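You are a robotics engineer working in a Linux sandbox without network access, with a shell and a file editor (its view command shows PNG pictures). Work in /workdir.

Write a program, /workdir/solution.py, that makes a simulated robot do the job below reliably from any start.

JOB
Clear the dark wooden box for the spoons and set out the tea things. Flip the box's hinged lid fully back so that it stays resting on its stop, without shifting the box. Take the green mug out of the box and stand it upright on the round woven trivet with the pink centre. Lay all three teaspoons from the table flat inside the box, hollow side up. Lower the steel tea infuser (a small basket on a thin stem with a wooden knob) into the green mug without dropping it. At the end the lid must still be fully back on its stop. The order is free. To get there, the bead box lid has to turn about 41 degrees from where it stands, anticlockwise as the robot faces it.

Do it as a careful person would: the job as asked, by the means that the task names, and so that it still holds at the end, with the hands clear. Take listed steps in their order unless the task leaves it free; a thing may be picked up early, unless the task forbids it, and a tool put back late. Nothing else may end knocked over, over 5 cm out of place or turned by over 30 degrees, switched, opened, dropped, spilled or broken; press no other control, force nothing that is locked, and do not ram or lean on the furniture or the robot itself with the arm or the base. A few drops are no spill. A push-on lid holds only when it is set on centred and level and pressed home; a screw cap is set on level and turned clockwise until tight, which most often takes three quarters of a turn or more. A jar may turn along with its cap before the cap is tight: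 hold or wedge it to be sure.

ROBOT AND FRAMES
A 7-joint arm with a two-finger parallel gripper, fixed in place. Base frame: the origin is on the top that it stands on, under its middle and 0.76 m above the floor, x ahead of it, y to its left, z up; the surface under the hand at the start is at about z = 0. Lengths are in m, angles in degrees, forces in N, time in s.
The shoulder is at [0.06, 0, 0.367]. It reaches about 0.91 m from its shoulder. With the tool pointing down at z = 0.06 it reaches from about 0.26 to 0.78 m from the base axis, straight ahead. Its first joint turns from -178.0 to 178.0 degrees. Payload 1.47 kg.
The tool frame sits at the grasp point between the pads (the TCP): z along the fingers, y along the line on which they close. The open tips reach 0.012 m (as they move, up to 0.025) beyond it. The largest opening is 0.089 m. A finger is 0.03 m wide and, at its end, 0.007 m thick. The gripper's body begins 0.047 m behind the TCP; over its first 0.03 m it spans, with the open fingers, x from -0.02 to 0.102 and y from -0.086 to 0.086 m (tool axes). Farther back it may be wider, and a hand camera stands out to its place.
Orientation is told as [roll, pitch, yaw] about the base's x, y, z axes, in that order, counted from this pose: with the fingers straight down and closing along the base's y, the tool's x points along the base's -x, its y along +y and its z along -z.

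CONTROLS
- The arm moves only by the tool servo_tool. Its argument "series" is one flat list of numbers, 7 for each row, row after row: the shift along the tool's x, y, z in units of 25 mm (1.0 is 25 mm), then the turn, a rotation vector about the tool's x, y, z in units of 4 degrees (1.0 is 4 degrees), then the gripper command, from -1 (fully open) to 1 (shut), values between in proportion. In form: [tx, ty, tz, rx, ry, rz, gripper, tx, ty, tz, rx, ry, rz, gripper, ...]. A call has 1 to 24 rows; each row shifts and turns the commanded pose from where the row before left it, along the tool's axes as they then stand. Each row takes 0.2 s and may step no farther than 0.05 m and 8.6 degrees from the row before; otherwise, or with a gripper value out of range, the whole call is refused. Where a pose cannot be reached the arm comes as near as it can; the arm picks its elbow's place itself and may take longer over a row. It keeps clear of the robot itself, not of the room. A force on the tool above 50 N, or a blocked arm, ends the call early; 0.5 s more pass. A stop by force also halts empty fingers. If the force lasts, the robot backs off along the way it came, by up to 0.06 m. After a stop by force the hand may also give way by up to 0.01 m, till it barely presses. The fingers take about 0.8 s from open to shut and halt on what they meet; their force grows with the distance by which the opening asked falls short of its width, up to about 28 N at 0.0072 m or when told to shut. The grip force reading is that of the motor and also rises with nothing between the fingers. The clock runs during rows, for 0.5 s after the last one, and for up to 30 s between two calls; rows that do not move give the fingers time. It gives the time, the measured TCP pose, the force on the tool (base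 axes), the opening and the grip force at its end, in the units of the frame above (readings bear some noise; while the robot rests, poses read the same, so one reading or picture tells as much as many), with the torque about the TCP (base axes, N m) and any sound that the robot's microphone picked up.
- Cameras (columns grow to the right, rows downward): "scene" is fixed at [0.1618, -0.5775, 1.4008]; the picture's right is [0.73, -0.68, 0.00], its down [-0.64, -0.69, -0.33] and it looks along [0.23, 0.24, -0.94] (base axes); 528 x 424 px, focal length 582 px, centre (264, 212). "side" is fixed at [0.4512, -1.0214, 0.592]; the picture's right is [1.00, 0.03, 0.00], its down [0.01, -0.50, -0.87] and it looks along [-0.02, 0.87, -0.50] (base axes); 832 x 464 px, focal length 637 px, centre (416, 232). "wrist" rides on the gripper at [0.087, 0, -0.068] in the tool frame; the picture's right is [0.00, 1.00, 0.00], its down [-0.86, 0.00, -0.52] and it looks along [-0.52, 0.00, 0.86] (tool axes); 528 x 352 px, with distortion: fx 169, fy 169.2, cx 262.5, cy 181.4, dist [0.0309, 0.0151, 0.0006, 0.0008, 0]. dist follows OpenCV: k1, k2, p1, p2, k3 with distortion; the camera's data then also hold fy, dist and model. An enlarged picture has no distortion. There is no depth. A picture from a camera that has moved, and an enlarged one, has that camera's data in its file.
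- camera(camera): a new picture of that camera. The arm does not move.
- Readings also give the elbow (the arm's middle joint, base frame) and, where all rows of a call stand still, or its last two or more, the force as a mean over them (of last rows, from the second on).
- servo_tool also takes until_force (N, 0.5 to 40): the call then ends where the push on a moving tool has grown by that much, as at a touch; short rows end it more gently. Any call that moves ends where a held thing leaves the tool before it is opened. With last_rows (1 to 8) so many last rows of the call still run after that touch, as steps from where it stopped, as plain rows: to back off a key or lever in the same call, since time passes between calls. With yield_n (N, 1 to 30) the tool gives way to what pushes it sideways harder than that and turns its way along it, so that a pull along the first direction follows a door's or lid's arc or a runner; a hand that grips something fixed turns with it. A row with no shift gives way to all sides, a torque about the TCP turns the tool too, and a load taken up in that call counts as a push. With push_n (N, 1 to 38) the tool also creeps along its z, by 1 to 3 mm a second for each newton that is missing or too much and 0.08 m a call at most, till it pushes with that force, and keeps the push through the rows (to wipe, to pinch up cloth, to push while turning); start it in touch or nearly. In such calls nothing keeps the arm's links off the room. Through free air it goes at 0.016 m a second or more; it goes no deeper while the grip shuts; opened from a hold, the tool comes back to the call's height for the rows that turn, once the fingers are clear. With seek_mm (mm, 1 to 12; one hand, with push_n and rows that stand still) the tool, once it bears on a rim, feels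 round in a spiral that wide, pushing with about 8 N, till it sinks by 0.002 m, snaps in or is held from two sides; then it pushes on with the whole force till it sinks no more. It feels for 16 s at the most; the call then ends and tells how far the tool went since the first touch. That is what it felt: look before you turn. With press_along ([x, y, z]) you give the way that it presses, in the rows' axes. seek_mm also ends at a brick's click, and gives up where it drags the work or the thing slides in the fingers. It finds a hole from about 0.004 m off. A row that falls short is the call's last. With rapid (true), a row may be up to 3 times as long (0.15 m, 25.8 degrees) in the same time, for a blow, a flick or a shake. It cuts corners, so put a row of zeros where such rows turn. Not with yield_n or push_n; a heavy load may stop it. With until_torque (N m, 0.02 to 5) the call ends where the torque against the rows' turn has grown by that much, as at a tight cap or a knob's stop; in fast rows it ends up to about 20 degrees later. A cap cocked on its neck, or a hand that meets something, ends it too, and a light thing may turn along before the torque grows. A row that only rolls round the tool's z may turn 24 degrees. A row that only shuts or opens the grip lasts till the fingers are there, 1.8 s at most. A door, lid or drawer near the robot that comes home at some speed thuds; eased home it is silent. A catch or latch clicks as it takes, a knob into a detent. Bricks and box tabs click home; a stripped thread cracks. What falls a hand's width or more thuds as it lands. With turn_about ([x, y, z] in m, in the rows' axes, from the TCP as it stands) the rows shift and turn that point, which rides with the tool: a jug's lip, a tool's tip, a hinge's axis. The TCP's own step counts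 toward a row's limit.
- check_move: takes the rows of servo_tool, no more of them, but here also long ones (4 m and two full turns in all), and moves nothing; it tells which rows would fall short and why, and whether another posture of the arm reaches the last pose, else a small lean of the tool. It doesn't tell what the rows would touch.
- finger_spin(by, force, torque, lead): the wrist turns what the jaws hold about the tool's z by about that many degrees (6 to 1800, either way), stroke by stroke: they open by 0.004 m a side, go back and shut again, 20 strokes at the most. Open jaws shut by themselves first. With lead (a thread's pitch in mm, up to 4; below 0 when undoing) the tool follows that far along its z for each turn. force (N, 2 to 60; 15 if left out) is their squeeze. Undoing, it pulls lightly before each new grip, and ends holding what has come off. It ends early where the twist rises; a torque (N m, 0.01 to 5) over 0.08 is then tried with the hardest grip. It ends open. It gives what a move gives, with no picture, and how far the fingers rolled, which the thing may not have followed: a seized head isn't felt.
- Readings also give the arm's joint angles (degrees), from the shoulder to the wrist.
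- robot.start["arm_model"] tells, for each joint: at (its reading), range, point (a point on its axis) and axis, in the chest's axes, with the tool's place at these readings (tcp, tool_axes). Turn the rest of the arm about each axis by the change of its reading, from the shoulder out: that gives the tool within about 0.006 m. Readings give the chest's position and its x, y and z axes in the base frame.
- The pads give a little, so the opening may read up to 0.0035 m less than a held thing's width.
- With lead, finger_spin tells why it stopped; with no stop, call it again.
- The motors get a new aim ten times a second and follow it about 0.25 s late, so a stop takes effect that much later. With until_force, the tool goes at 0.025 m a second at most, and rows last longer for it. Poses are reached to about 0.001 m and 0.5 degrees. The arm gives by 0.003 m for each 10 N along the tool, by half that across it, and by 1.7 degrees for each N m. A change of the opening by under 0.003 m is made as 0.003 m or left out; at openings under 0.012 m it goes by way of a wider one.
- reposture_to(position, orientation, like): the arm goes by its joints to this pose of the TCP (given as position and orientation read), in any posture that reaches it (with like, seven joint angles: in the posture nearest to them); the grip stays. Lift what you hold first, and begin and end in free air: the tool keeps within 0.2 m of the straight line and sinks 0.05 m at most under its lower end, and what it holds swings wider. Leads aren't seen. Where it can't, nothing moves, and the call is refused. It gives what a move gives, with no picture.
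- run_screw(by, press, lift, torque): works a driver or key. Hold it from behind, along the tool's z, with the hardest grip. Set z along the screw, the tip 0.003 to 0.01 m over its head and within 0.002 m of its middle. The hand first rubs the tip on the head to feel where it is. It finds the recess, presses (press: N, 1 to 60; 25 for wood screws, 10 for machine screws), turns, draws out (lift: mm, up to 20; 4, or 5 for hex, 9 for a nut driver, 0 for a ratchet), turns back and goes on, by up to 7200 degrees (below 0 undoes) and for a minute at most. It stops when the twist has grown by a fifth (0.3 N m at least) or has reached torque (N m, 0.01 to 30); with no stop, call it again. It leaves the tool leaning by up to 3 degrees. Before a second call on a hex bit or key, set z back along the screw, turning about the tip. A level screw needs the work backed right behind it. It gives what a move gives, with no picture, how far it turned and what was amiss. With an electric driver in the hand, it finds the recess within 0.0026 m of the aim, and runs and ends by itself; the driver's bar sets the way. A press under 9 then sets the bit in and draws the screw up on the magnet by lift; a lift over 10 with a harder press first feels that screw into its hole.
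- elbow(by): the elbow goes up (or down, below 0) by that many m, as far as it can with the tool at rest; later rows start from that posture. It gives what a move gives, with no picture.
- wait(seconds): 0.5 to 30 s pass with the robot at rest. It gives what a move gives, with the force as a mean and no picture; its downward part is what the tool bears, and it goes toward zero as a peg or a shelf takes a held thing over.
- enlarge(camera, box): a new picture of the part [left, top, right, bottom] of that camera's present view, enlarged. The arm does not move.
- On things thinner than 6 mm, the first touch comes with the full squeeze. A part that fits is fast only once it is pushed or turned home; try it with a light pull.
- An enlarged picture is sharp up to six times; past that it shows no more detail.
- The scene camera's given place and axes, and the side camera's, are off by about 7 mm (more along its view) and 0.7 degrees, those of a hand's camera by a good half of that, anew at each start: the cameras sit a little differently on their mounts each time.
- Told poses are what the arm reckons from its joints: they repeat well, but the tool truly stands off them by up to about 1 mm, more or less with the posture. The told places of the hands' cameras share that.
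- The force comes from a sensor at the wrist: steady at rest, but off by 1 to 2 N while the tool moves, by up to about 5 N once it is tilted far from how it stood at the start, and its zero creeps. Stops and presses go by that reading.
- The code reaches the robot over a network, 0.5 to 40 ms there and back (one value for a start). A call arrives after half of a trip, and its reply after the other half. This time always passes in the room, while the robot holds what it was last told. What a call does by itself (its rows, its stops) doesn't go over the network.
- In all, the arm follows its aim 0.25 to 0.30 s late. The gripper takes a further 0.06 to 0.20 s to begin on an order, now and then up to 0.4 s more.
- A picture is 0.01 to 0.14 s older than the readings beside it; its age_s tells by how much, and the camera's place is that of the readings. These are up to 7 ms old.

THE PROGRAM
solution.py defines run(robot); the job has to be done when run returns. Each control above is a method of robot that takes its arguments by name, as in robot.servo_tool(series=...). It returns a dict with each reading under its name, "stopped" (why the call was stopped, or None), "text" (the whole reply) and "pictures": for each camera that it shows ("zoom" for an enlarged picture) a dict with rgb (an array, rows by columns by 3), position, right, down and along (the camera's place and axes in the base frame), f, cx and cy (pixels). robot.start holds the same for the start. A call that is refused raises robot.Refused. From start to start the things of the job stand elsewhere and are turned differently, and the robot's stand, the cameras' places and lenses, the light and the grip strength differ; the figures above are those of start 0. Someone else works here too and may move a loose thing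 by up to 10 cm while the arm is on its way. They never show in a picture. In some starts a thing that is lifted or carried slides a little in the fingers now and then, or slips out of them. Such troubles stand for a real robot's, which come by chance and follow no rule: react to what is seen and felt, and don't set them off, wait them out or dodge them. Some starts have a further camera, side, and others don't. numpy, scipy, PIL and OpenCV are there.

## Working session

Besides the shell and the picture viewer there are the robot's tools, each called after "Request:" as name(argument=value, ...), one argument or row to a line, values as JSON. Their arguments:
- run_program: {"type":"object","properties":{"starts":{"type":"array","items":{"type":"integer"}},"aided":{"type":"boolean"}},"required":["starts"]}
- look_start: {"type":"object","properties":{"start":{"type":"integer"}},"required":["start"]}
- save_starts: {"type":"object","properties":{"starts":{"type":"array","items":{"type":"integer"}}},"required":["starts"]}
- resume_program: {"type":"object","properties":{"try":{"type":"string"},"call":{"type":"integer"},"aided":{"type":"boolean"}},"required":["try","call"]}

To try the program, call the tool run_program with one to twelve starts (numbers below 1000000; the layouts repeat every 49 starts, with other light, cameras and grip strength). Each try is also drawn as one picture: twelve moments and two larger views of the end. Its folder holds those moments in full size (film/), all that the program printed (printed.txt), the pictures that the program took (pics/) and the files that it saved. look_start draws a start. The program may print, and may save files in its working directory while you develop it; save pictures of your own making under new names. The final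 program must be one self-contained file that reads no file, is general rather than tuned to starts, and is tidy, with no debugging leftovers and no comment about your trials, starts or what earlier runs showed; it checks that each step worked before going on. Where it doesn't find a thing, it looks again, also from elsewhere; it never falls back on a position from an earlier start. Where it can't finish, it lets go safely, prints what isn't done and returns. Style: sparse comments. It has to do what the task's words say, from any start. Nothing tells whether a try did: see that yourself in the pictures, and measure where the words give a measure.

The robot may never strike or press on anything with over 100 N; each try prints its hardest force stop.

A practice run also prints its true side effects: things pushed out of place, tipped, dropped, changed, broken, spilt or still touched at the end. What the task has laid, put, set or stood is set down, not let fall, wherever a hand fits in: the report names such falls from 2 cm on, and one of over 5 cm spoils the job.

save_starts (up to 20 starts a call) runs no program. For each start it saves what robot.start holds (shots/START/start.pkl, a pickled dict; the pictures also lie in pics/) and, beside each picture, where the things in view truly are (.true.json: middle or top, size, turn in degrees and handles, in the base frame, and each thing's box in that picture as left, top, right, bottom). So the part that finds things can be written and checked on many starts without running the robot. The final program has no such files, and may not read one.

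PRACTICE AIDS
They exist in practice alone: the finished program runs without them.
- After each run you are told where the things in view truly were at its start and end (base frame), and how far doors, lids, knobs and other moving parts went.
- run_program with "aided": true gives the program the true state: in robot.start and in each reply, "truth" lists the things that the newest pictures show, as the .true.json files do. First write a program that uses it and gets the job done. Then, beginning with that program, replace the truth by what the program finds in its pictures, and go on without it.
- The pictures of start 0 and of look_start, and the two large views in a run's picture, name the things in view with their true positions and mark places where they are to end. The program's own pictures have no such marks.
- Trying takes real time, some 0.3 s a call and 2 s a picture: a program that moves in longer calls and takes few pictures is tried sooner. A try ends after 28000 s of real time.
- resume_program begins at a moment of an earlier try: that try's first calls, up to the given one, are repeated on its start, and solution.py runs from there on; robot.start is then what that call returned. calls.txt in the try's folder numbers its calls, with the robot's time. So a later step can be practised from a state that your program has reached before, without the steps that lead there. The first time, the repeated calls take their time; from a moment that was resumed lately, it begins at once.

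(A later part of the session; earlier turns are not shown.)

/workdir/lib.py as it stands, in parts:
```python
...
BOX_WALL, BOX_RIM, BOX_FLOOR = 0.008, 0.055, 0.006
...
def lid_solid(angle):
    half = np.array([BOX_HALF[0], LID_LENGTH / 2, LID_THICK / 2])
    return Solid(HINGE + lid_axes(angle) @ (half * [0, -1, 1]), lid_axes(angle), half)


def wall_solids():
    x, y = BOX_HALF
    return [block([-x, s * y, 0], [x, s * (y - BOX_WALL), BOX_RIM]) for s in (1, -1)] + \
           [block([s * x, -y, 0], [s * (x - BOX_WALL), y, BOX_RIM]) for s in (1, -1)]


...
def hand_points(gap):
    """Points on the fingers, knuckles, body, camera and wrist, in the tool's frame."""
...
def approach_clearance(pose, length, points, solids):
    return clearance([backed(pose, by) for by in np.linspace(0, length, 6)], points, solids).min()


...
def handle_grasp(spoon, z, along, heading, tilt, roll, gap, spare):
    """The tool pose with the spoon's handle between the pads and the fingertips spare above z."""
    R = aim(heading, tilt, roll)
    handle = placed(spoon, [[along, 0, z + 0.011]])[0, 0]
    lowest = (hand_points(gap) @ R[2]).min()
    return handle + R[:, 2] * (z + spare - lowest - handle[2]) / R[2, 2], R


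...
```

Request:
run_program(
  starts=[2,3,4,5,6,7,9,10,11,12,21,40],
  aided=true,
)

```text
start 2: the program ran to its end; ended at 274 s after 176 calls; force stops 0; side effects: none; picture: runs/010_start2/film.png
truly, at the start (base frame, m): bead box lid middle [0.7, 0.105, 0.124], turned to 58.6 degrees (shut 0.0, open 100.0); mug middle [0.698, 0.075, 0.054], turned 0.0 degrees; round weaving middle [0.437, 0.336, 0.021], turned 0.0 degrees; teaspoon middle [0.3, -0.035, 0.007], turned 167.0 degrees; bead box top [0.7, 0.07, 0.006], turned 0.0 degrees; teaspoon middle [0.503, -0.073, 0.007], turned -17.0 degrees; teaspoon middle [0.428, 0.183, 0.007], turned -172.0 degrees; filled tea infuser middle [0.793, 0.309, 0.07], turned 91.0 degrees
truly, at the end (base frame, m): bead box lid middle [0.7, 0.159, 0.132], turned to 100.0 degrees (shut 0.0, open 100.0); mug middle [0.453, 0.342, 0.07], turned 1.0 degrees; round weaving middle [0.437, 0.336, 0.019], turned 0.0 degrees; teaspoon middle [0.683, 0.04, 0.013], turned -180.0 degrees; bead box top [0.7, 0.07, 0.006], turned 0.0 degrees; teaspoon middle [0.717, 0.094, 0.013], turned -1.0 degrees; teaspoon middle [0.715, 0.067, 0.013], turned 179.0 degrees; filled tea infuser middle [0.434, 0.342, 0.099], turned 51.0 degrees; bead box middle [0.7, 0.07, 0.028], turned 0.0 degrees; count key middle [0.81, 0.189, 0.02], slid to -0.0 (shut 0.0, open 0.003); row counter middle [0.81, 0.205, 0.01], turned 0.0 degrees; ten-centimetre embroidery hoop middle [0.545, 0.312, 0.005], turned 159.0 degrees; ten-centimetre embroidery hoop outer ring middle [0.547, 0.316, 0.005], turned 159.0 degrees; smallest embroidery hoop middle [0.648, 0.344, 0.014], turned 100.0 degrees; smallest embroidery hoop outer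 ring middle [0.652, 0.345, 0.014], turned 100.0 degrees; plain bamboo ring middle [0.646, 0.346, 0.005], turned 0.0 degrees
truly, parts that move: bead box lid turns from 0 (shut) to 100 (open) degrees: 58.6 at the start, 58.6 to 100 on the way, 100 at the end; tea bag tag turns from -35 (shut) to 35 (open) degrees: 1.2 at the start, -0.4 to 1.2 on the way, -0.4 at the end; count key slides from 0 (shut) to 3 (open) mm: -0 at the start, -0 to -0 on the way, -0 at the end; smallest embroidery hoop screw turns from 0 (shut) to 360 (open) degrees: 0 at the start, 0 to 0 on the way, 0 at the end; ten-centimetre embroidery hoop screw turns from 0 (shut) to 360 (open) degrees: 0 at the start, 0 to 0 on the way, 0 at the end; red clear key slides from 0 (shut) to 3 (open) mm: -0 at the start, -0 to -0 on the way, -0 at the end
left to do: []
clock 273.9 real 415 cpu 25

start 3: the program ran to its end; ended at 468 s after 346 calls; force stops 0; side effects: none; picture: runs/010_start3/film.png
truly, at the start (base frame, m): bead box lid middle [0.65, 0.105, 0.124], turned to 58.6 degrees (shut 0.0, open 100.0); mug middle [0.648, 0.075, 0.054], turned 0.0 degrees; round weaving middle [0.387, 0.336, 0.021], turned 0.0 degrees; teaspoon middle [0.465, -0.07, 0.007], turned -34.0 degrees; bead box top [0.65, 0.07, 0.006], turned 0.0 degrees; teaspoon middle [0.332, -0.042, 0.007], turned -73.0 degrees; teaspoon middle [0.326, 0.168, 0.007], turned -13.0 degrees; filled tea infuser middle [0.612, 0.465, 0.07], turned 27.0 degrees
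truly, at the end (base frame, m): bead box lid middle [0.65, 0.159, 0.132], turned to 100.0 degrees (shut 0.0, open 100.0); mug middle [0.405, 0.345, 0.07], turned 1.0 degrees; round weaving middle [0.387, 0.337, 0.019], turned -1.0 degrees; teaspoon middle [0.668, 0.043, 0.013], turned -1.0 degrees; bead box top [0.65, 0.07, 0.006], turned 0.0 degrees; teaspoon middle [0.667, 0.093, 0.013], turned 0.0 degrees; teaspoon middle [0.669, 0.044, 0.017], turned 0.0 degrees; filled tea infuser middle [0.385, 0.346, 0.099], turned -26.0 degrees; bead box middle [0.65, 0.07, 0.028], turned 0.0 degrees; count key middle [0.76, 0.189, 0.02], slid to -0.0 (shut 0.0, open 0.003); row counter middle [0.76, 0.205, 0.01], turned 0.0 degrees; ten-centimetre embroidery hoop middle [0.495, 0.312, 0.005], turned 159.0 degrees; ten-centimetre embroidery hoop outer ring middle [0.496, 0.316, 0.005], turned 159.0 degrees; smallest embroidery hoop middle [0.598, 0.344, 0.014], turned 100.0 degrees; smallest embroidery hoop outer ring middle [0.602, 0.345, 0.014], turned 100.0 degrees; plain bamboo ring middle [0.596, 0.346, 0.005], turned 0.0 degrees
truly, parts that move: bead box lid turns from 0 (shut) to 100 (open) degrees: 58.6 at the start, 58.6 to 100 on the way, 100 at the end; tea bag tag turns from -35 (shut) to 35 (open) degrees: 1.2 at the start, 0 to 1.2 on the way, 0 at the end; count key slides from 0 (shut) to 3 (open) mm: -0 at the start, -0 to -0 on the way, -0 at the end; red clear key slides from 0 (shut) to 3 (open) mm: -0 at the start, -0 to -0 on the way, -0 at the end; smallest embroidery hoop screw turns from 0 (shut) to 360 (open) degrees: 0 at the start, 0 to 0 on the way, 0 at the end; ten-centimetre embroidery hoop screw turns from 0 (shut) to 360 (open) degrees: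 0 at the start, 0 to 0 on the way, 0 at the end
lay spoon 3 in the box: no loose spoon was found
lay spoon 3 in the box: no loose spoon was found
lay spoon 3 in the box: no loose spoon was found
lay spoon 3 in the box: no loose spoon was found
left to do: ['only 2 spoons are in the box']
clock 467.6 real 2235 cpu 53

start 4: the program ran to its end; ended at 290 s after 188 calls; force stops 0; side effects: none; picture: runs/010_start4/film.png
truly, at the start (base frame, m): bead box lid middle [0.7, 0.105, 0.124], turned to 58.6 degrees (shut 0.0, open 100.0); mug middle [0.698, 0.075, 0.054], turned 0.0 degrees; round weaving middle [0.437, 0.336, 0.021], turned 0.0 degrees; teaspoon middle [0.584, -0.053, 0.007], turned -163.0 degrees; bead box top [0.7, 0.07, 0.006], turned 0.0 degrees; teaspoon middle [0.348, 0.06, 0.007], turned -64.0 degrees; teaspoon middle [0.469, 0.193, 0.007], turned -12.0 degrees; filled tea infuser middle [0.719, 0.432, 0.07], turned 92.0 degrees; tea bag tag middle [0.302, 0.418, 0.063], turned to 1.2 degrees (shut -35.0, open 35.0); cream mug middle [0.332, 0.444, 0.061], turned 0.0 degrees; blue-grey yarn middle [0.284, 0.286, 0.005]; thick speckled yarn middle [0.304, 0.26, 0.007]; long speckled yarn middle [0.311, 0.286, 0.006]; charcoal yarn middle [0.309, 0.277, 0.004]; slate yarn middle [0.309, 0.271, 0.003]; short speckled yarn middle [0.323, 0.284, 0.005]
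truly, at the end (base frame, m): bead box lid middle [0.7, 0.159, 0.132], turned to 100.0 degrees (shut 0.0, open 100.0); mug middle [0.455, 0.342, 0.07], turned 1.0 degrees; round weaving middle [0.437, 0.336, 0.019], turned 0.0 degrees; teaspoon middle [0.685, 0.041, 0.013], turned 180.0 degrees; bead box top [0.7, 0.07, 0.006], turned 0.0 degrees; teaspoon middle [0.718, 0.092, 0.013], turned 0.0 degrees; teaspoon middle [0.685, 0.066, 0.013], turned -1.0 degrees; filled tea infuser middle [0.434, 0.339, 0.099], turned 41.0 degrees; bead box middle [0.7, 0.07, 0.028], turned 0.0 degrees; row counter middle [0.81, 0.205, 0.01], turned 0.0 degrees; ten-centimetre embroidery hoop middle [0.545, 0.312, 0.005], turned 159.0 degrees; ten-centimetre embroidery hoop outer ring middle [0.546, 0.316, 0.005], turned 159.0 degrees; smallest embroidery hoop middle [0.648, 0.344, 0.014], turned 100.0 degrees; smallest embroidery hoop outer ring middle [0.652, 0.345, 0.014], turned 100.0 degrees; plain bamboo ring middle [0.646, 0.346, 0.005], turned 0.0 degrees; smallest embroidery hoop screw middle [0.695, 0.359, 0.014], turned to 0.0 degrees (shut 0.0, open 360.0)
truly, parts that move: bead box lid turns from 0 (shut) to 100 (open) degrees: 58.6 at the start, 58.6 to 100 on the way, 100 at the end; tea bag tag turns from -35 (shut) to 35 (open) degrees: 1.2 at the start, -0.9 to 1.2 on the way, -0.1 at the end; count key slides from 0 (shut) to 3 (open) mm: -0 at the start, -0 to -0 on the way, -0 at the end; smallest embroidery hoop screw turns from 0 (shut) to 360 (open) degrees: 0 at the start, 0 to 0 on the way, 0 at the end; ten-centimetre embroidery hoop screw turns from 0 (shut) to 360 (open) degrees: 0 at the start, 0 to 0 on the way, 0 at the end; red clear key slides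 from 0 (shut) to 3 (open) mm: -0 at the start, -0 to -0 on the way, -0 at the end
lay spoon 1 in the box: the grip missed
left to do: []
clock 290.3 real 1526 cpu 25

start 5: the program ran to its end; ended at 310 s after 195 calls; force stops 0; side effects: none; picture: runs/010_start5/film.png
truly, at the start (base frame, m): bead box lid middle [0.7, 0.105, 0.124], turned to 58.6 degrees (shut 0.0, open 100.0); mug middle [0.698, 0.075, 0.054], turned 0.0 degrees; round weaving middle [0.437, 0.336, 0.021], turned 0.0 degrees; teaspoon middle [0.374, 0.06, 0.007], turned -143.0 degrees; bead box top [0.7, 0.07, 0.006], turned 0.0 degrees; teaspoon middle [0.423, -0.089, 0.007], turned 21.0 degrees; teaspoon middle [0.572, 0.186, 0.007], turned 5.0 degrees; filled tea infuser middle [0.758, 0.295, 0.07], turned -101.0 degrees
truly, at the end (base frame, m): bead box lid middle [0.7, 0.159, 0.132], turned to 100.0 degrees (shut 0.0, open 100.0); mug middle [0.453, 0.344, 0.07], turned -1.0 degrees; round weaving middle [0.439, 0.337, 0.019], turned -1.0 degrees; teaspoon middle [0.685, 0.039, 0.013], turned 179.0 degrees; bead box top [0.7, 0.07, 0.006], turned 0.0 degrees; teaspoon middle [0.684, 0.066, 0.013], turned 0.0 degrees; teaspoon middle [0.717, 0.091, 0.013], turned 3.0 degrees; filled tea infuser middle [0.433, 0.344, 0.099], turned -141.0 degrees; bead box middle [0.7, 0.07, 0.028], turned 0.0 degrees; count key middle [0.81, 0.189, 0.02], slid to -0.0 (shut 0.0, open 0.003); row counter middle [0.81, 0.205, 0.01], turned 0.0 degrees; ten-centimetre embroidery hoop middle [0.545, 0.311, 0.005], turned 159.0 degrees; ten-centimetre embroidery hoop outer ring middle [0.546, 0.316, 0.005], turned 159.0 degrees; smallest embroidery hoop middle [0.648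, 0.344, 0.014], turned 100.0 degrees; smallest embroidery hoop outer ring middle [0.652, 0.345, 0.014], turned 100.0 degrees; plain bamboo ring middle [0.646, 0.346, 0.005], turned 0.0 degrees
truly, parts that move: bead box lid turns from 0 (shut) to 100 (open) degrees: 58.6 at the start, 58.6 to 100 on the way, 100 at the end; tea bag tag turns from -35 (shut) to 35 (open) degrees: 1.2 at the start, 0.3 to 1.8 on the way, 0.3 at the end; count key slides from 0 (shut) to 3 (open) mm: -0 at the start, -0 to -0 on the way, -0 at the end; smallest embroidery hoop screw turns from 0 (shut) to 360 (open) degrees: 0 at the start, 0 to 0 on the way, 0 at the end; ten-centimetre embroidery hoop screw turns from 0 (shut) to 360 (open) degrees: 0 at the start, 0 to 0 on the way, 0 at the end; red clear key slides from 0 (shut) to 3 (open) mm: -0 at the start, -0 to -0 on the way, -0 at the end
left to do: []
clock 310.0 real 1473 cpu 27

start 6: the program ran to its end; ended at 526 s after 423 calls; force stops 0; side effects: none; picture: runs/010_start6/film.png
truly, at the start (base frame, m): bead box lid middle [0.7, 0.105, 0.124], turned to 58.6 degrees (shut 0.0, open 100.0); mug middle [0.698, 0.075, 0.054], turned 0.0 degrees; round weaving middle [0.437, 0.336, 0.021], turned 0.0 degrees; teaspoon middle [0.487, -0.1, 0.007], turned -169.0 degrees; bead box top [0.7, 0.07, 0.006], turned 0.0 degrees; teaspoon middle [0.292, -0.082, 0.007], turned 114.0 degrees; teaspoon middle [0.447, 0.102, 0.007], turned -179.0 degrees; filled tea infuser middle [0.723, 0.217, 0.07], turned 28.0 degrees; bead box middle [0.7, 0.07, 0.028], turned 0.0 degrees; thick speckled yarn middle [0.304, 0.26, 0.007]; ten-centimetre embroidery hoop middle [0.545, 0.312, 0.005], turned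 159.0 degrees; ten-centimetre embroidery hoop outer ring middle [0.546, 0.316, 0.005], turned 159.0 degrees; slate yarn middle [0.309, 0.271, 0.003]; short speckled yarn middle [0.323, 0.284, 0.005]
truly, at the end (base frame, m): bead box lid middle [0.7, 0.159, 0.132], turned to 100.0 degrees (shut 0.0, open 100.0); mug middle [0.454, 0.339, 0.07], turned 1.0 degrees; round weaving middle [0.437, 0.337, 0.019], turned 0.0 degrees; teaspoon middle [0.685, 0.04, 0.013], turned 177.0 degrees; bead box top [0.7, 0.07, 0.006], turned 0.0 degrees; teaspoon middle [0.686, 0.041, 0.017], turned 178.0 degrees; teaspoon middle [0.684, 0.091, 0.013], turned 179.0 degrees; filled tea infuser middle [0.435, 0.342, 0.099], turned 52.0 degrees; bead box middle [0.7, 0.07, 0.028], turned 0.0 degrees; count key middle [0.81, 0.189, 0.02], slid to -0.0 (shut 0.0, open 0.003); row counter middle [0.81, 0.205, 0.01], turned 0.0 degrees; red clear key middle [0.825, 0.223, 0.02], slid to -0.0 (shut 0.0, open 0.003); ten-centimetre embroidery hoop middle [0.545, 0.312, 0.005], turned 159.0 degrees; ten-centimetre embroidery hoop outer ring middle [0.546, 0.316, 0.005], turned 159.0 degrees; smallest embroidery hoop middle [0.648, 0.344, 0.014], turned 100.0 degrees; smallest embroidery hoop outer ring middle [0.652, 0.345, 0.014], turned 100.0 degrees
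truly, parts that move: bead box lid turns from 0 (shut) to 100 (open) degrees: 58.6 at the start, 58.6 to 100 on the way, 100 at the end; tea bag tag turns from -35 (shut) to 35 (open) degrees: 1.2 at the start, 0 to 1.2 on the way, 0 at the end; count key slides from 0 (shut) to 3 (open) mm: -0 at the start, -0 to -0 on the way, -0 at the end; smallest embroidery hoop screw turns from 0 (shut) to 360 (open) degrees: 0 at the start, 0 to 0 on the way, 0 at the end; ten-centimetre embroidery hoop screw turns from 0 (shut) to 360 (open) degrees: 0 at the start, 0 to 0 on the way, 0 at the end; red clear key slides from 0 (shut) to 3 (open) mm: -0 at the start, -0 to -0 on the way, -0 at the end
lay spoon 1 in the box: the grip missed
lay spoon 3 in the box: no loose spoon was found
lay spoon 3 in the box: no loose spoon was found
lay spoon 3 in the box: no loose spoon was found
lay spoon 3 in the box: no loose spoon was found
lay spoon 3 in the box: no loose spoon was found
left to do: ['only 2 spoons are in the box']
clock 525.6 real 2486 cpu 58

start 7: the program ran to its end; ended at 298 s after 193 calls; force stops 0; side effects: none; picture: runs/010_start7/film.png
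truly, at the start (base frame, m): bead box lid middle [0.7, 0.105, 0.124], turned to 58.6 degrees (shut 0.0, open 100.0); mug middle [0.698, 0.075, 0.054], turned 0.0 degrees; round weaving middle [0.437, 0.336, 0.021], turned 0.0 degrees; teaspoon middle [0.468, 0.005, 0.007], turned 175.0 degrees; bead box top [0.7, 0.07, 0.006], turned 0.0 degrees; teaspoon middle [0.372, -0.061, 0.007], turned -2.0 degrees; teaspoon middle [0.298, 0.08, 0.007], turned -89.0 degrees; filled tea infuser middle [0.772, 0.339, 0.07], turned -57.0 degrees; thick speckled yarn middle [0.304, 0.26, 0.007]; short speckled yarn middle [0.323, 0.284, 0.005]; slate yarn middle [0.309, 0.271, 0.003]; long speckled yarn middle [0.311, 0.286, 0.006]; charcoal yarn middle [0.309, 0.277, 0.004]; tea bag tag middle [0.302, 0.418, 0.063], turned to 1.2 degrees (shut -35.0, open 35.0); blue-grey yarn middle [0.284, 0.286, 0.005]; cream mug middle [0.332, 0.444, 0.061], turned 0.0 degrees
truly, at the end (base frame, m): bead box lid middle [0.7, 0.159, 0.132], turned to 100.0 degrees (shut 0.0, open 100.0); mug middle [0.452, 0.342, 0.07], turned 1.0 degrees; round weaving middle [0.437, 0.337, 0.019], turned 0.0 degrees; teaspoon middle [0.683, 0.04, 0.013], turned 179.0 degrees; bead box top [0.7, 0.07, 0.006], turned 0.0 degrees; teaspoon middle [0.717, 0.092, 0.013], turned -1.0 degrees; teaspoon middle [0.716, 0.066, 0.013], turned -180.0 degrees; filled tea infuser middle [0.434, 0.343, 0.099], turned -100.0 degrees; bead box middle [0.7, 0.07, 0.028], turned 0.0 degrees; count key middle [0.81, 0.189, 0.02], slid to -0.0 (shut 0.0, open 0.003); row counter middle [0.81, 0.205, 0.01], turned 0.0 degrees; red clear key middle [0.825, 0.223, 0.02], slid to -0.0 (shut 0.0, open 0.003); ten-centimetre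 embroidery hoop middle [0.545, 0.312, 0.005], turned 159.0 degrees; ten-centimetre embroidery hoop outer ring middle [0.546, 0.316, 0.005], turned 159.0 degrees; smallest embroidery hoop middle [0.648, 0.344, 0.014], turned 100.0 degrees; smallest embroidery hoop outer ring middle [0.652, 0.345, 0.014], turned 100.0 degrees
truly, parts that move: bead box lid turns from 0 (shut) to 100 (open) degrees: 58.6 at the start, 58.6 to 100 on the way, 100 at the end; tea bag tag turns from -35 (shut) to 35 (open) degrees: 1.2 at the start, 0.2 to 1.2 on the way, 0.2 at the end; smallest embroidery hoop screw turns from 0 (shut) to 360 (open) degrees: 0 at the start, 0 to 0 on the way, 0 at the end; ten-centimetre embroidery hoop screw turns from 0 (shut) to 360 (open) degrees: 0 at the start, 0 to 0 on the way, 0 at the end; count key slides from 0 (shut) to 3 (open) mm: -0 at the start, -0 to -0 on the way, -0 at the end; red clear key slides from 0 (shut) to 3 (open) mm: -0 at the start, -0 to -0 on the way, -0 at the end
lay spoon 3 in the box: the grip missed
left to do: []
clock 298.3 real 1566 cpu 24

start 9: the program ran to its end; ended at 300 s after 197 calls; force stops 0; side effects: none; picture: runs/010_start9/film.png
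truly, at the start (base frame, m): bead box lid middle [0.7, 0.105, 0.124], turned to 58.6 degrees (shut 0.0, open 100.0); mug middle [0.698, 0.075, 0.054], turned 0.0 degrees; round weaving middle [0.437, 0.336, 0.021], turned 0.0 degrees; teaspoon middle [0.608, -0.112, 0.007], turned 173.0 degrees; bead box top [0.7, 0.07, 0.006], turned 0.0 degrees; teaspoon middle [0.296, -0.078, 0.007], turned -171.0 degrees; teaspoon middle [0.439, -0.019, 0.007], turned -179.0 degrees; filled tea infuser middle [0.74, 0.219, 0.07], turned -119.0 degrees
truly, at the end (base frame, m): bead box lid middle [0.7, 0.159, 0.132], turned to 100.0 degrees (shut 0.0, open 100.0); mug middle [0.455, 0.343, 0.07], turned 1.0 degrees; round weaving middle [0.437, 0.336, 0.019], turned 0.0 degrees; teaspoon middle [0.716, 0.066, 0.013], turned 179.0 degrees; bead box top [0.7, 0.07, 0.006], turned 0.0 degrees; teaspoon middle [0.683, 0.09, 0.013], turned 179.0 degrees; teaspoon middle [0.684, 0.04, 0.013], turned 180.0 degrees; filled tea infuser middle [0.436, 0.345, 0.099], turned -95.0 degrees; bead box middle [0.7, 0.07, 0.028], turned 0.0 degrees; count key middle [0.81, 0.189, 0.02], slid to -0.0 (shut 0.0, open 0.003); row counter middle [0.81, 0.205, 0.01], turned 0.0 degrees; red clear key middle [0.825, 0.223, 0.02], slid to -0.0 (shut 0.0, open 0.003); ten-centimetre embroidery hoop middle [0.545, 0.312, 0.005], turned 159.0 degrees; ten-centimetre embroidery hoop outer ring middle [0.546, 0.316, 0.005], turned 159.0 degrees; smallest embroidery hoop middle [0.648, 0.344, 0.014], turned 100.0 degrees; smallest embroidery hoop outer ring middle [0.652, 0.345, 0.014], turned 100.0 degrees
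truly, parts that move: bead box lid turns from 0 (shut) to 100 (open) degrees: 58.6 at the start, 58.6 to 100 on the way, 100 at the end; tea bag tag turns from -35 (shut) to 35 (open) degrees: 1.2 at the start, -0.6 to 1.2 on the way, -0.1 at the end; count key slides from 0 (shut) to 3 (open) mm: -0 at the start, -0 to -0 on the way, -0 at the end; smallest embroidery hoop screw turns from 0 (shut) to 360 (open) degrees: 0 at the start, 0 to 0 on the way, 0 at the end; ten-centimetre embroidery hoop screw turns from 0 (shut) to 360 (open) degrees: 0 at the start, 0 to 0 on the way, 0 at the end; red clear key slides from 0 (shut) to 3 (open) mm: -0 at the start, -0 to -0 on the way, -0 at the end
left to do: []
clock 300.4 real 1400 cpu 26

start 10: the program ran to its end; ended at 267 s after 177 calls; force stops 0; side effects: none; picture: runs/010_start10/film.png
truly, at the start (base frame, m): bead box lid middle [0.7, 0.105, 0.124], turned to 58.6 degrees (shut 0.0, open 100.0); mug middle [0.698, 0.075, 0.054], turned 0.0 degrees; round weaving middle [0.437, 0.336, 0.021], turned 0.0 degrees; teaspoon middle [0.642, -0.052, 0.007], turned 0.0 degrees; bead box top [0.7, 0.07, 0.006], turned 0.0 degrees; teaspoon middle [0.475, -0.021, 0.007], turned 23.0 degrees; teaspoon middle [0.496, 0.193, 0.007], turned -172.0 degrees; filled tea infuser middle [0.689, 0.45, 0.07], turned 174.0 degrees; thick speckled yarn middle [0.304, 0.26, 0.007]; slate yarn middle [0.309, 0.271, 0.003]; short speckled yarn middle [0.323, 0.284, 0.005]; charcoal yarn middle [0.309, 0.277, 0.004]; long speckled yarn middle [0.311, 0.286, 0.006]; blue-grey yarn middle [0.284, 0.286, 0.005]; bead box middle [0.7, 0.07, 0.028], turned 0.0 degrees; ten-centimetre embroidery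 hoop middle [0.545, 0.312, 0.005], turned 159.0 degrees
truly, at the end (base frame, m): bead box lid middle [0.7, 0.159, 0.132], turned to 100.0 degrees (shut 0.0, open 100.0); mug middle [0.449, 0.338, 0.071], turned 0.0 degrees; round weaving middle [0.437, 0.336, 0.019], turned 0.0 degrees; teaspoon middle [0.689, 0.067, 0.013], turned 0.0 degrees; bead box top [0.7, 0.07, 0.006], turned 0.0 degrees; teaspoon middle [0.716, 0.041, 0.013], turned 0.0 degrees; teaspoon middle [0.684, 0.095, 0.013], turned 179.0 degrees; filled tea infuser middle [0.423, 0.333, 0.099], turned 121.0 degrees; bead box middle [0.7, 0.07, 0.028], turned 0.0 degrees; row counter middle [0.81, 0.205, 0.01], turned 0.0 degrees; ten-centimetre embroidery hoop middle [0.545, 0.312, 0.005], turned 159.0 degrees; ten-centimetre embroidery hoop outer ring middle [0.546, 0.316, 0.005], turned 159.0 degrees; smallest embroidery hoop middle [0.648, 0.344, 0.014], turned 100.0 degrees; smallest embroidery hoop outer ring middle [0.652, 0.345, 0.014], turned 100.0 degrees; plain bamboo ring middle [0.646, 0.346, 0.005], turned 0.0 degrees; smallest embroidery hoop screw middle [0.695, 0.359, 0.014], turned to 0.0 degrees (shut 0.0, open 360.0)
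truly, parts that move: bead box lid turns from 0 (shut) to 100 (open) degrees: 58.6 at the start, 58.6 to 100 on the way, 100 at the end; tea bag tag turns from -35 (shut) to 35 (open) degrees: 1.2 at the start, 0.1 to 1.2 on the way, 0.1 at the end; smallest embroidery hoop screw turns from 0 (shut) to 360 (open) degrees: 0 at the start, 0 to 0 on the way, 0 at the end; ten-centimetre embroidery hoop screw turns from 0 (shut) to 360 (open) degrees: 0 at the start, 0 to 0 on the way, 0 at the end; count key slides from 0 (shut) to 3 (open) mm: -0 at the start, -0 to -0 on the way, -0 at the end; red clear key slides from 0 (shut) to 3 (open) mm: -0 at the start, -0 to -0 on the way, -0 at the end
left to do: []
clock 267.2 real 1387 cpu 23

start 11: the program ran to its end; ended at 282 s after 176 calls; force stops 0; side effects: none; picture: runs/010_start11/film.png
truly, at the start (base frame, m): bead box lid middle [0.7, 0.105, 0.124], turned to 58.6 degrees (shut 0.0, open 100.0); mug middle [0.698, 0.075, 0.054], turned 0.0 degrees; round weaving middle [0.437, 0.336, 0.021], turned 0.0 degrees; teaspoon middle [0.551, -0.091, 0.007], turned -179.0 degrees; bead box top [0.7, 0.07, 0.006], turned 0.0 degrees; teaspoon middle [0.262, -0.074, 0.007], turned -163.0 degrees; teaspoon middle [0.314, 0.154, 0.007], turned 143.0 degrees; filled tea infuser middle [0.561, 0.208, 0.07], turned 78.0 degrees
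truly, at the end (base frame, m): bead box lid middle [0.7, 0.159, 0.132], turned to 100.0 degrees (shut 0.0, open 100.0); mug middle [0.456, 0.342, 0.07], turned -1.0 degrees; round weaving middle [0.438, 0.337, 0.019], turned -1.0 degrees; teaspoon middle [0.685, 0.04, 0.013], turned 180.0 degrees; bead box top [0.7, 0.07, 0.006], turned 0.0 degrees; teaspoon middle [0.718, 0.066, 0.013], turned 179.0 degrees; teaspoon middle [0.683, 0.092, 0.013], turned 179.0 degrees; filled tea infuser middle [0.436, 0.342, 0.099], turned 98.0 degrees; bead box middle [0.7, 0.07, 0.028], turned 0.0 degrees; count key middle [0.81, 0.189, 0.02], slid to -0.0 (shut 0.0, open 0.003); row counter middle [0.81, 0.205, 0.01], turned 0.0 degrees; ten-centimetre embroidery hoop middle [0.545, 0.312, 0.005], turned 159.0 degrees; ten-centimetre embroidery hoop outer ring middle [0.546, 0.316, 0.005], turned 159.0 degrees; smallest embroidery hoop middle [0.648, 0.344, 0.014], turned 100.0 degrees; smallest embroidery hoop outer ring middle [0.652, 0.345, 0.014], turned 100.0 degrees; plain bamboo ring middle [0.646, 0.346, 0.005], turned 0.0 degrees
truly, parts that move: bead box lid turns from 0 (shut) to 100 (open) degrees: 58.6 at the start, 58.6 to 100 on the way, 100 at the end; tea bag tag turns from -35 (shut) to 35 (open) degrees: 1.2 at the start, -0.9 to 1.2 on the way, -0.2 at the end; count key slides from 0 (shut) to 3 (open) mm: -0 at the start, -0 to -0 on the way, -0 at the end; smallest embroidery hoop screw turns from 0 (shut) to 360 (open) degrees: 0 at the start, 0 to 0 on the way, 0 at the end; ten-centimetre embroidery hoop screw turns from 0 (shut) to 360 (open) degrees: 0 at the start, 0 to 0 on the way, 0 at the end; red clear key slides from 0 (shut) to 3 (open)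 mm: -0 at the start, -0 to -0 on the way, -0 at the end
left to do: []
clock 282.3 real 1459 cpu 24

start 12: the program ran to its end; ended at 312 s after 201 calls; force stops 0; side effects: none; picture: runs/010_start12/film.png
truly, at the start (base frame, m): bead box lid middle [0.7, 0.105, 0.124], turned to 58.6 degrees (shut 0.0, open 100.0); mug middle [0.698, 0.075, 0.054], turned 0.0 degrees; round weaving middle [0.437, 0.336, 0.021], turned 0.0 degrees; teaspoon middle [0.265, 0.002, 0.007], turned 51.0 degrees; bead box top [0.7, 0.07, 0.006], turned 0.0 degrees; teaspoon middle [0.526, -0.073, 0.007], turned -118.0 degrees; teaspoon middle [0.437, 0.089, 0.007], turned -44.0 degrees; filled tea infuser middle [0.677, 0.225, 0.07], turned 145.0 degrees
truly, at the end (base frame, m): bead box lid middle [0.7, 0.159, 0.132], turned to 100.0 degrees (shut 0.0, open 100.0); mug middle [0.455, 0.346, 0.07], turned 1.0 degrees; round weaving middle [0.437, 0.336, 0.019], turned 0.0 degrees; teaspoon middle [0.717, 0.04, 0.013], turned 0.0 degrees; bead box top [0.7, 0.07, 0.006], turned 0.0 degrees; teaspoon middle [0.685, 0.091, 0.013], turned 179.0 degrees; teaspoon middle [0.684, 0.065, 0.013], turned 0.0 degrees; filled tea infuser middle [0.437, 0.345, 0.099], turned 168.0 degrees; bead box middle [0.7, 0.07, 0.028], turned 0.0 degrees; count key middle [0.81, 0.189, 0.02], slid to -0.0 (shut 0.0, open 0.003); row counter middle [0.81, 0.205, 0.01], turned 0.0 degrees; red clear key middle [0.825, 0.223, 0.02], slid to -0.0 (shut 0.0, open 0.003); ten-centimetre embroidery hoop middle [0.545, 0.312, 0.005], turned 159.0 degrees; ten-centimetre embroidery hoop outer ring middle [0.546, 0.316, 0.005], turned 159.0 degrees; smallest embroidery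 hoop middle [0.648, 0.344, 0.014], turned 100.0 degrees; smallest embroidery hoop outer ring middle [0.652, 0.345, 0.014], turned 100.0 degrees
truly, parts that move: bead box lid turns from 0 (shut) to 100 (open) degrees: 58.6 at the start, 58.6 to 100 on the way, 100 at the end; tea bag tag turns from -35 (shut) to 35 (open) degrees: 1.2 at the start, 0.6 to 1.2 on the way, 0.6 at the end; count key slides from 0 (shut) to 3 (open) mm: -0 at the start, -0 to -0 on the way, -0 at the end; smallest embroidery hoop screw turns from 0 (shut) to 360 (open) degrees: 0 at the start, 0 to 0 on the way, 0 at the end; ten-centimetre embroidery hoop screw turns from 0 (shut) to 360 (open) degrees: 0 at the start, 0 to 0 on the way, 0 at the end; red clear key slides from 0 (shut) to 3 (open) mm: -0 at the start, -0 to -0 on the way, -0 at the end
left to do: []
clock 311.7 real 425 cpu 24

start 21: the program ran to its end; ended at 316 s after 196 calls; force stops 0; side effects: none; picture: runs/010_start21/film.png
truly, at the start (base frame, m): bead box lid middle [0.65, 0.105, 0.124], turned to 58.6 degrees (shut 0.0, open 100.0); mug middle [0.648, 0.075, 0.054], turned 0.0 degrees; round weaving middle [0.387, 0.336, 0.021], turned 0.0 degrees; teaspoon middle [0.333, 0.07, 0.007], turned 26.0 degrees; teaspoon middle [0.294, -0.07, 0.007], turned 118.0 degrees; teaspoon middle [0.599, 0.173, 0.007], turned -176.0 degrees; filled tea infuser middle [0.807, 0.317, 0.07], turned -139.0 degrees; bead box middle [0.65, 0.07, 0.028], turned 0.0 degrees
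truly, at the end (base frame, m): bead box lid middle [0.65, 0.159, 0.132], turned to 100.0 degrees (shut 0.0, open 100.0); mug middle [0.407, 0.344, 0.07], turned 0.0 degrees; round weaving middle [0.387, 0.336, 0.019], turned 0.0 degrees; teaspoon middle [0.668, 0.09, 0.013], turned 1.0 degrees; bead box top [0.65, 0.07, 0.006], turned 0.0 degrees; teaspoon middle [0.633, 0.04, 0.013], turned 180.0 degrees; teaspoon middle [0.667, 0.065, 0.013], turned -178.0 degrees; filled tea infuser middle [0.389, 0.343, 0.099], turned -177.0 degrees; bead box middle [0.65, 0.07, 0.028], turned 0.0 degrees; count key middle [0.76, 0.189, 0.02], slid to -0.0 (shut 0.0, open 0.003); row counter middle [0.76, 0.205, 0.01], turned 0.0 degrees; ten-centimetre embroidery hoop middle [0.495, 0.312, 0.005], turned 159.0 degrees; ten-centimetre embroidery hoop outer ring middle [0.497, 0.316, 0.005], turned 159.0 degrees; smallest embroidery hoop middle [0.598, 0.344, 0.014], turned 100.0 degrees; smallest embroidery hoop outer ring middle [0.602, 0.345, 0.014], turned 100.0 degrees; plain bamboo ring middle [0.596, 0.346, 0.005], turned 0.0 degrees
truly, parts that move: bead box lid turns from 0 (shut) to 100 (open) degrees: 58.6 at the start, 58.6 to 100 on the way, 100 at the end; tea bag tag turns from -35 (shut) to 35 (open) degrees: 1.2 at the start, 0.8 to 1.2 on the way, 0.8 at the end; count key slides from 0 (shut) to 3 (open) mm: -0 at the start, -0 to -0 on the way, -0 at the end; red clear key slides from 0 (shut) to 3 (open) mm: -0 at the start, -0 to -0 on the way, -0 at the end; smallest embroidery hoop screw turns from 0 (shut) to 360 (open) degrees: 0 at the start, 0 to 0 on the way, 0 at the end; ten-centimetre embroidery hoop screw turns from 0 (shut) to 360 (open) degrees: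 0 at the start, 0 to 0 on the way, 0 at the end
left to do: []
clock 315.6 real 487 cpu 29

start 40: the program ran to its end; ended at 307 s after 199 calls; force stops 0; side effects: none; picture: runs/010_start40/film.png
truly, at the start (base frame, m): bead box lid middle [0.65, 0.105, 0.124], turned to 58.6 degrees (shut 0.0, open 100.0); mug middle [0.648, 0.075, 0.054], turned 0.0 degrees; round weaving middle [0.387, 0.336, 0.021], turned 0.0 degrees; teaspoon middle [0.24, 0.053, 0.007], turned 46.0 degrees; bead box top [0.65, 0.07, 0.006], turned 0.0 degrees; teaspoon middle [0.457, -0.11, 0.007], turned 165.0 degrees; teaspoon middle [0.33, 0.028, 0.007], turned 88.0 degrees; filled tea infuser middle [0.651, 0.178, 0.07], turned 17.0 degrees
truly, at the end (base frame, m): bead box lid middle [0.65, 0.159, 0.132], turned to 100.0 degrees (shut 0.0, open 100.0); mug middle [0.409, 0.345, 0.07], turned -1.0 degrees; round weaving middle [0.389, 0.337, 0.019], turned -1.0 degrees; teaspoon middle [0.634, 0.065, 0.013], turned 0.0 degrees; bead box top [0.65, 0.07, 0.006], turned 0.0 degrees; teaspoon middle [0.634, 0.038, 0.013], turned 180.0 degrees; teaspoon middle [0.669, 0.092, 0.013], turned -1.0 degrees; filled tea infuser middle [0.386, 0.347, 0.099], turned 47.0 degrees; bead box middle [0.65, 0.07, 0.028], turned 0.0 degrees; count key middle [0.76, 0.189, 0.02], slid to -0.0 (shut 0.0, open 0.003); row counter middle [0.76, 0.205, 0.01], turned 0.0 degrees; red clear key middle [0.775, 0.223, 0.02], slid to -0.0 (shut 0.0, open 0.003); ten-centimetre embroidery hoop middle [0.495, 0.311, 0.005], turned 159.0 degrees; ten-centimetre embroidery hoop outer ring middle [0.497, 0.316, 0.005], turned 159.0 degrees; smallest embroidery hoop middle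 [0.598, 0.344, 0.014], turned 100.0 degrees; smallest embroidery hoop outer ring middle [0.602, 0.345, 0.014], turned 100.0 degrees
truly, parts that move: bead box lid turns from 0 (shut) to 100 (open) degrees: 58.6 at the start, 58.6 to 100 on the way, 100 at the end; tea bag tag turns from -35 (shut) to 35 (open) degrees: 1.2 at the start, 0.5 to 1.2 on the way, 0.5 at the end; count key slides from 0 (shut) to 3 (open) mm: -0 at the start, -0 to -0 on the way, -0 at the end; red clear key slides from 0 (shut) to 3 (open) mm: -0 at the start, -0 to -0 on the way, -0 at the end; smallest embroidery hoop screw turns from 0 (shut) to 360 (open) degrees: 0 at the start, 0 to 0 on the way, 0 at the end; ten-centimetre embroidery hoop screw turns from 0 (shut) to 360 (open) degrees: 0 at the start, 0 to 0 on the way, 0 at the end
left to do: []
clock 307.1 real 473 cpu 27
```

```bash
cd /workdir; for s in 3 6; do echo == $s; grep -B3 ' laid ' runs/010_start$s/log.txt | grep 'laid\|look\|find_spoons' | cut -c1-200 | head -8; done; for s in 2 4 5 7 9 10 11 12 21 40; do grep ' laid ' runs/010_start$s/log.txt | tail -1 | cut -c1-150; done; grep -c 'knob_in_mug True' runs/010*/log.txt | tr '\n' ' '
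```

```text
== 3
 158.4 #101   = find_spoons [[[0.6666, 0.0433, 0.8099] 0.680] [[0.6373, 0.1563, -7.5] 0.471] [[0.4663, 0.085, -10.062] 0.283] [[0.6887, 0.0512, 30.3719] 0.258] [[0.6054, 0.0202, 161.3182] 0.251]]
 158.4 #101   laid ['[0.016, -0.0282, 0.5508]']
 199.5 #125   = find_spoons [[[0.6671, 0.0936, 1.6818] 0.681] [[0.6674, 0.0431, 1.0] 0.654] [[0.634, 0.1563, -7.5] 0.535] [[0.7657, 0.0479, 84.6281] 0.335] [[0.4648, 0.1288, -9.6901] 0.288]]
 199.5 #125   laid ['[0.0147, 0.0214, 0.4657]', '[0.017, -0.0294, 1.4711]']
 238.7 #149   = find_spoons [[[0.6694, 0.0448, 1.0083] 0.682] [[0.6678, 0.0937, 1.0083] 0.676] [[0.6343, 0.1564, -7.1901] 0.483] [[0.6048, 0.0196, 162.3099] 0.257] [[0.7021, -0.035, -18.3719] 0.257]]
 238.7 #149   laid ['[0.0191, -0.0269, 1.3256]', '[0.0174, 0.022, 1.0888]']
 467.6 #346   = find_spoons [[[0.6686, 0.0448, 1.6901] 0.649] [[0.6693, 0.0947, 2.8182] 0.636] [[0.6417, 0.1567, -7.8099] 0.483]]
 467.6 #346   laid ['[0.0197, -0.0272, 1.6802]', '[0.0215, 0.0228, 3.1955]']
== 6
 202.5 #136   = find_spoons [[[0.6785, 0.0407, -179.5] 0.779] [[0.6888, 0.1541, -7.1901] 0.464] [[0.5155, 0.0903, -11.8182] 0.375] [[0.7502, -0.0376, -17.1818] 0.275] [[0.5904, 0.0838, 126.0] 0.215]]
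 202.5 #136   laid ['[-0.0198, -0.0302, -179.4496]']
 242.5 #160   = find_spoons [[[0.681, 0.0398, 180.3182] 0.762] [[0.6932, 0.1553, -5.6281] 0.451] [[0.5132, 0.1043, 6.5165] 0.377] [[0.7481, -0.0625, 6.3099] 0.257]]
 242.5 #160   laid ['[-0.0125, -0.0299, 179.2426]']
 278.9 #183   = find_spoons [[[0.681, 0.0916, 177.8264] 0.883] [[0.6817, 0.0397, 177.3182] 0.813] [[0.6875, 0.1545, -7.5] 0.476] [[0.7478, -0.0627, 6.3099] 0.289]]
 278.9 #183   laid ['[-0.0178, 0.0214, 178.9946]', '[-0.0171, -0.0312, 177.2785]']
 525.6 #423   = find_spoons [[[0.6803, 0.0916, 177.5165] 0.837] [[0.6832, 0.0406, -181.6818] 0.805] [[0.7278, 0.1545, -4.6364] 0.471] [[0.607, 0.1553, -173.6281] 0.421] [[0.7523, -0.0417, -7.0] 0.269]
 525.6 #423   laid ['[-0.0182, 0.0209, 177.7021]', '[-0.0135, -0.0302, 178.2835]']
 273.9 #176   laid ['[0.0149, -0.0044, -178.1731]', '[-0.0172, -0.0316, -176.605]', '[0.0203, 0.0226, 3.4686]']
 290.3 #188   laid ['[0.0192, 0.02, -1.1182]', '[-0.0148, -0.005, 0.207]', '[-0.0157, -0.0305, -177.9248]']
 310.0 #195   laid ['[-0.0169, -0.0055, 0.3719]', '[0.0149, 0.0196, 3.7983]', '[-0.0175, -0.0327, -177.8223]']
 298.3 #193   laid ['[0.0206, 0.0203, 0.4397]', '[0.014, -0.007, -178.1339]', '[-0.0235, -0.0346, -176.4744]']
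 300.4 #197   laid ['[-0.0193, 0.021, 178.7269]', '[0.0173, -0.0047, -179.6917]', '[-0.0179, -0.0316, -176.8256]']
 267.2 #177   laid ['[-0.0104, -0.0049, 0.3388]', '[-0.0199, 0.0244, 174.3905]', '[0.0218, -0.0324, -0.5236]']
 282.3 #176   laid ['[-0.0199, 0.0207, 178.0058]', '[0.0179, -0.0058, -179.3612]', '[-0.0176, -0.0322, -178.8566]']
 311.7 #201   laid ['[-0.0191, 0.0214, 178.2116]', '[-0.0169, -0.006, -0.7335]', '[0.0152, -0.0327, -3.4136]']
 315.6 #196   laid ['[0.0209, 0.0201, 1.036]', '[-0.0199, -0.0311, -178.4653]', '[0.0184, -0.0043, 178.5868]']
 307.1 #199   laid ['[-0.0162, -0.005, 0.2579]', '[0.0192, 0.0217, 0.7174]', '[-0.0182, -0.0333, -176.2715]']
runs/010_start10/log.txt:1 runs/010_start11/log.txt:1 runs/010_start12/log.txt:1 runs/010_start2/log.txt:1 runs/010_start21/log.txt:1 runs/010_start3/log.txt:1 runs/010_start4/log.txt:1 runs/010_start40/log.txt:1 runs/010_start5/log.txt:1 runs/010_start6/log.txt:1 runs/010_start7/log.txt:1 runs/010_start9/log.txt:1 
```

```bash
cd /workdir && grep '  T \|> \|!!' runs/010_start10/log.txt | grep -v 'bead' | cut -c1-130 | tail -32; cat > t14.py <<'E'
from lib import *
solids=wall_solids()+[lid_solid(100)]
for y in (-0.04,-0.037,-0.034,-0.03,0.02,0.023,0.026,0.03):
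    print(y,[round(1000*approach_clearance(handle_grasp(np.array([0.016,y,0]),BOX_FLOOR,-0.008,0,0,r*np.sign(y),0.014,0.002),0.08,hand_points(0.014),solids)) for r in (0,4,8,12)])
E
python t14.py
```

```text
 100.7 #65   T mug (0.421, 0.366, 0.118) 0.0 0  [0.07, 0.166]
 102.1 #68 > set_down
 115.1 #76   T mug (0.451, 0.339, 0.071) 0.0 5  [0.018, 0.124]
 115.1 #76   T round weaving (0.437, 0.336, 0.019) 0.0 5  [-0.003, 0.04]
 115.1 #76 > move_spoon
 119.1 #80 > pick
 131.5 #87 > lay_in_box
 135.2 #89   T mug (0.451, 0.338, 0.071) 0.0 5  [0.018, 0.124]
 135.2 #89   T teaspoon (0.716, 0.052, 0.096) 0.0 8  [0.086, 0.105]
 136.1 #90 > set_down
 152.1 #99   T teaspoon (0.716, 0.041, 0.013) 0.0 13  [0.003, 0.024]
 152.1 #99 > move_spoon
 154.9 #102   T mug (0.45, 0.338, 0.071) 0.0 5  [0.018, 0.124]
 154.9 #103 > pick
 167.6 #110 > lay_in_box
 174.4 #113   T teaspoon (0.684, 0.08, 0.091) 179.0 8  [0.081, 0.1]
 175.3 #114 > set_down
 190.3 #123   T teaspoon (0.684, 0.091, 0.013) 178.0 13  [0.003, 0.024]
 190.3 #123 > move_spoon
 192.8 #127 > pick
 205.3 #134 > lay_in_box
 208.4 #136   T teaspoon (0.686, 0.065, 0.092) 0.0 1  [0.085, 0.1]
 209.4 #138   T teaspoon (0.689, 0.067, 0.092) -1.0 1  [0.084, 0.1]
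 210.5 #139 > set_down
 225.7 #148   T teaspoon (0.689, 0.067, 0.013) 0.0 0  [0.006, 0.02]
 225.7 #148   T teaspoon (0.684, 0.095, 0.013) 179.0 18  [0.002, 0.025]
 225.7 #148 > lower_infuser
 230.9 #155 > pick
 246.6 #164   T filled tea infuser (0.428, 0.336, 0.214) 121.0 0  [0.144, 0.284]
 247.6 #165 > set_down
 265.0 #174   T mug (0.449, 0.338, 0.071) 0.0 5  [0.018, 0.124]
 265.0 #174   T filled tea infuser (0.423, 0.333, 0.099) 121.0 5  [0.027, 0.17]
-0.04 [-2, 0, 2, 3]
-0.037 [-3, 0, 3, 6]
-0.034 [0, 3, 6, 9]
-0.03 [0, 4, 8, 12]
0.02 [-2, 3, 8, 14]
0.023 [-3, 0, 5, 11]
0.026 [-3, -3, 2, 8]
0.03 [-3, -3, -2, 4]
```

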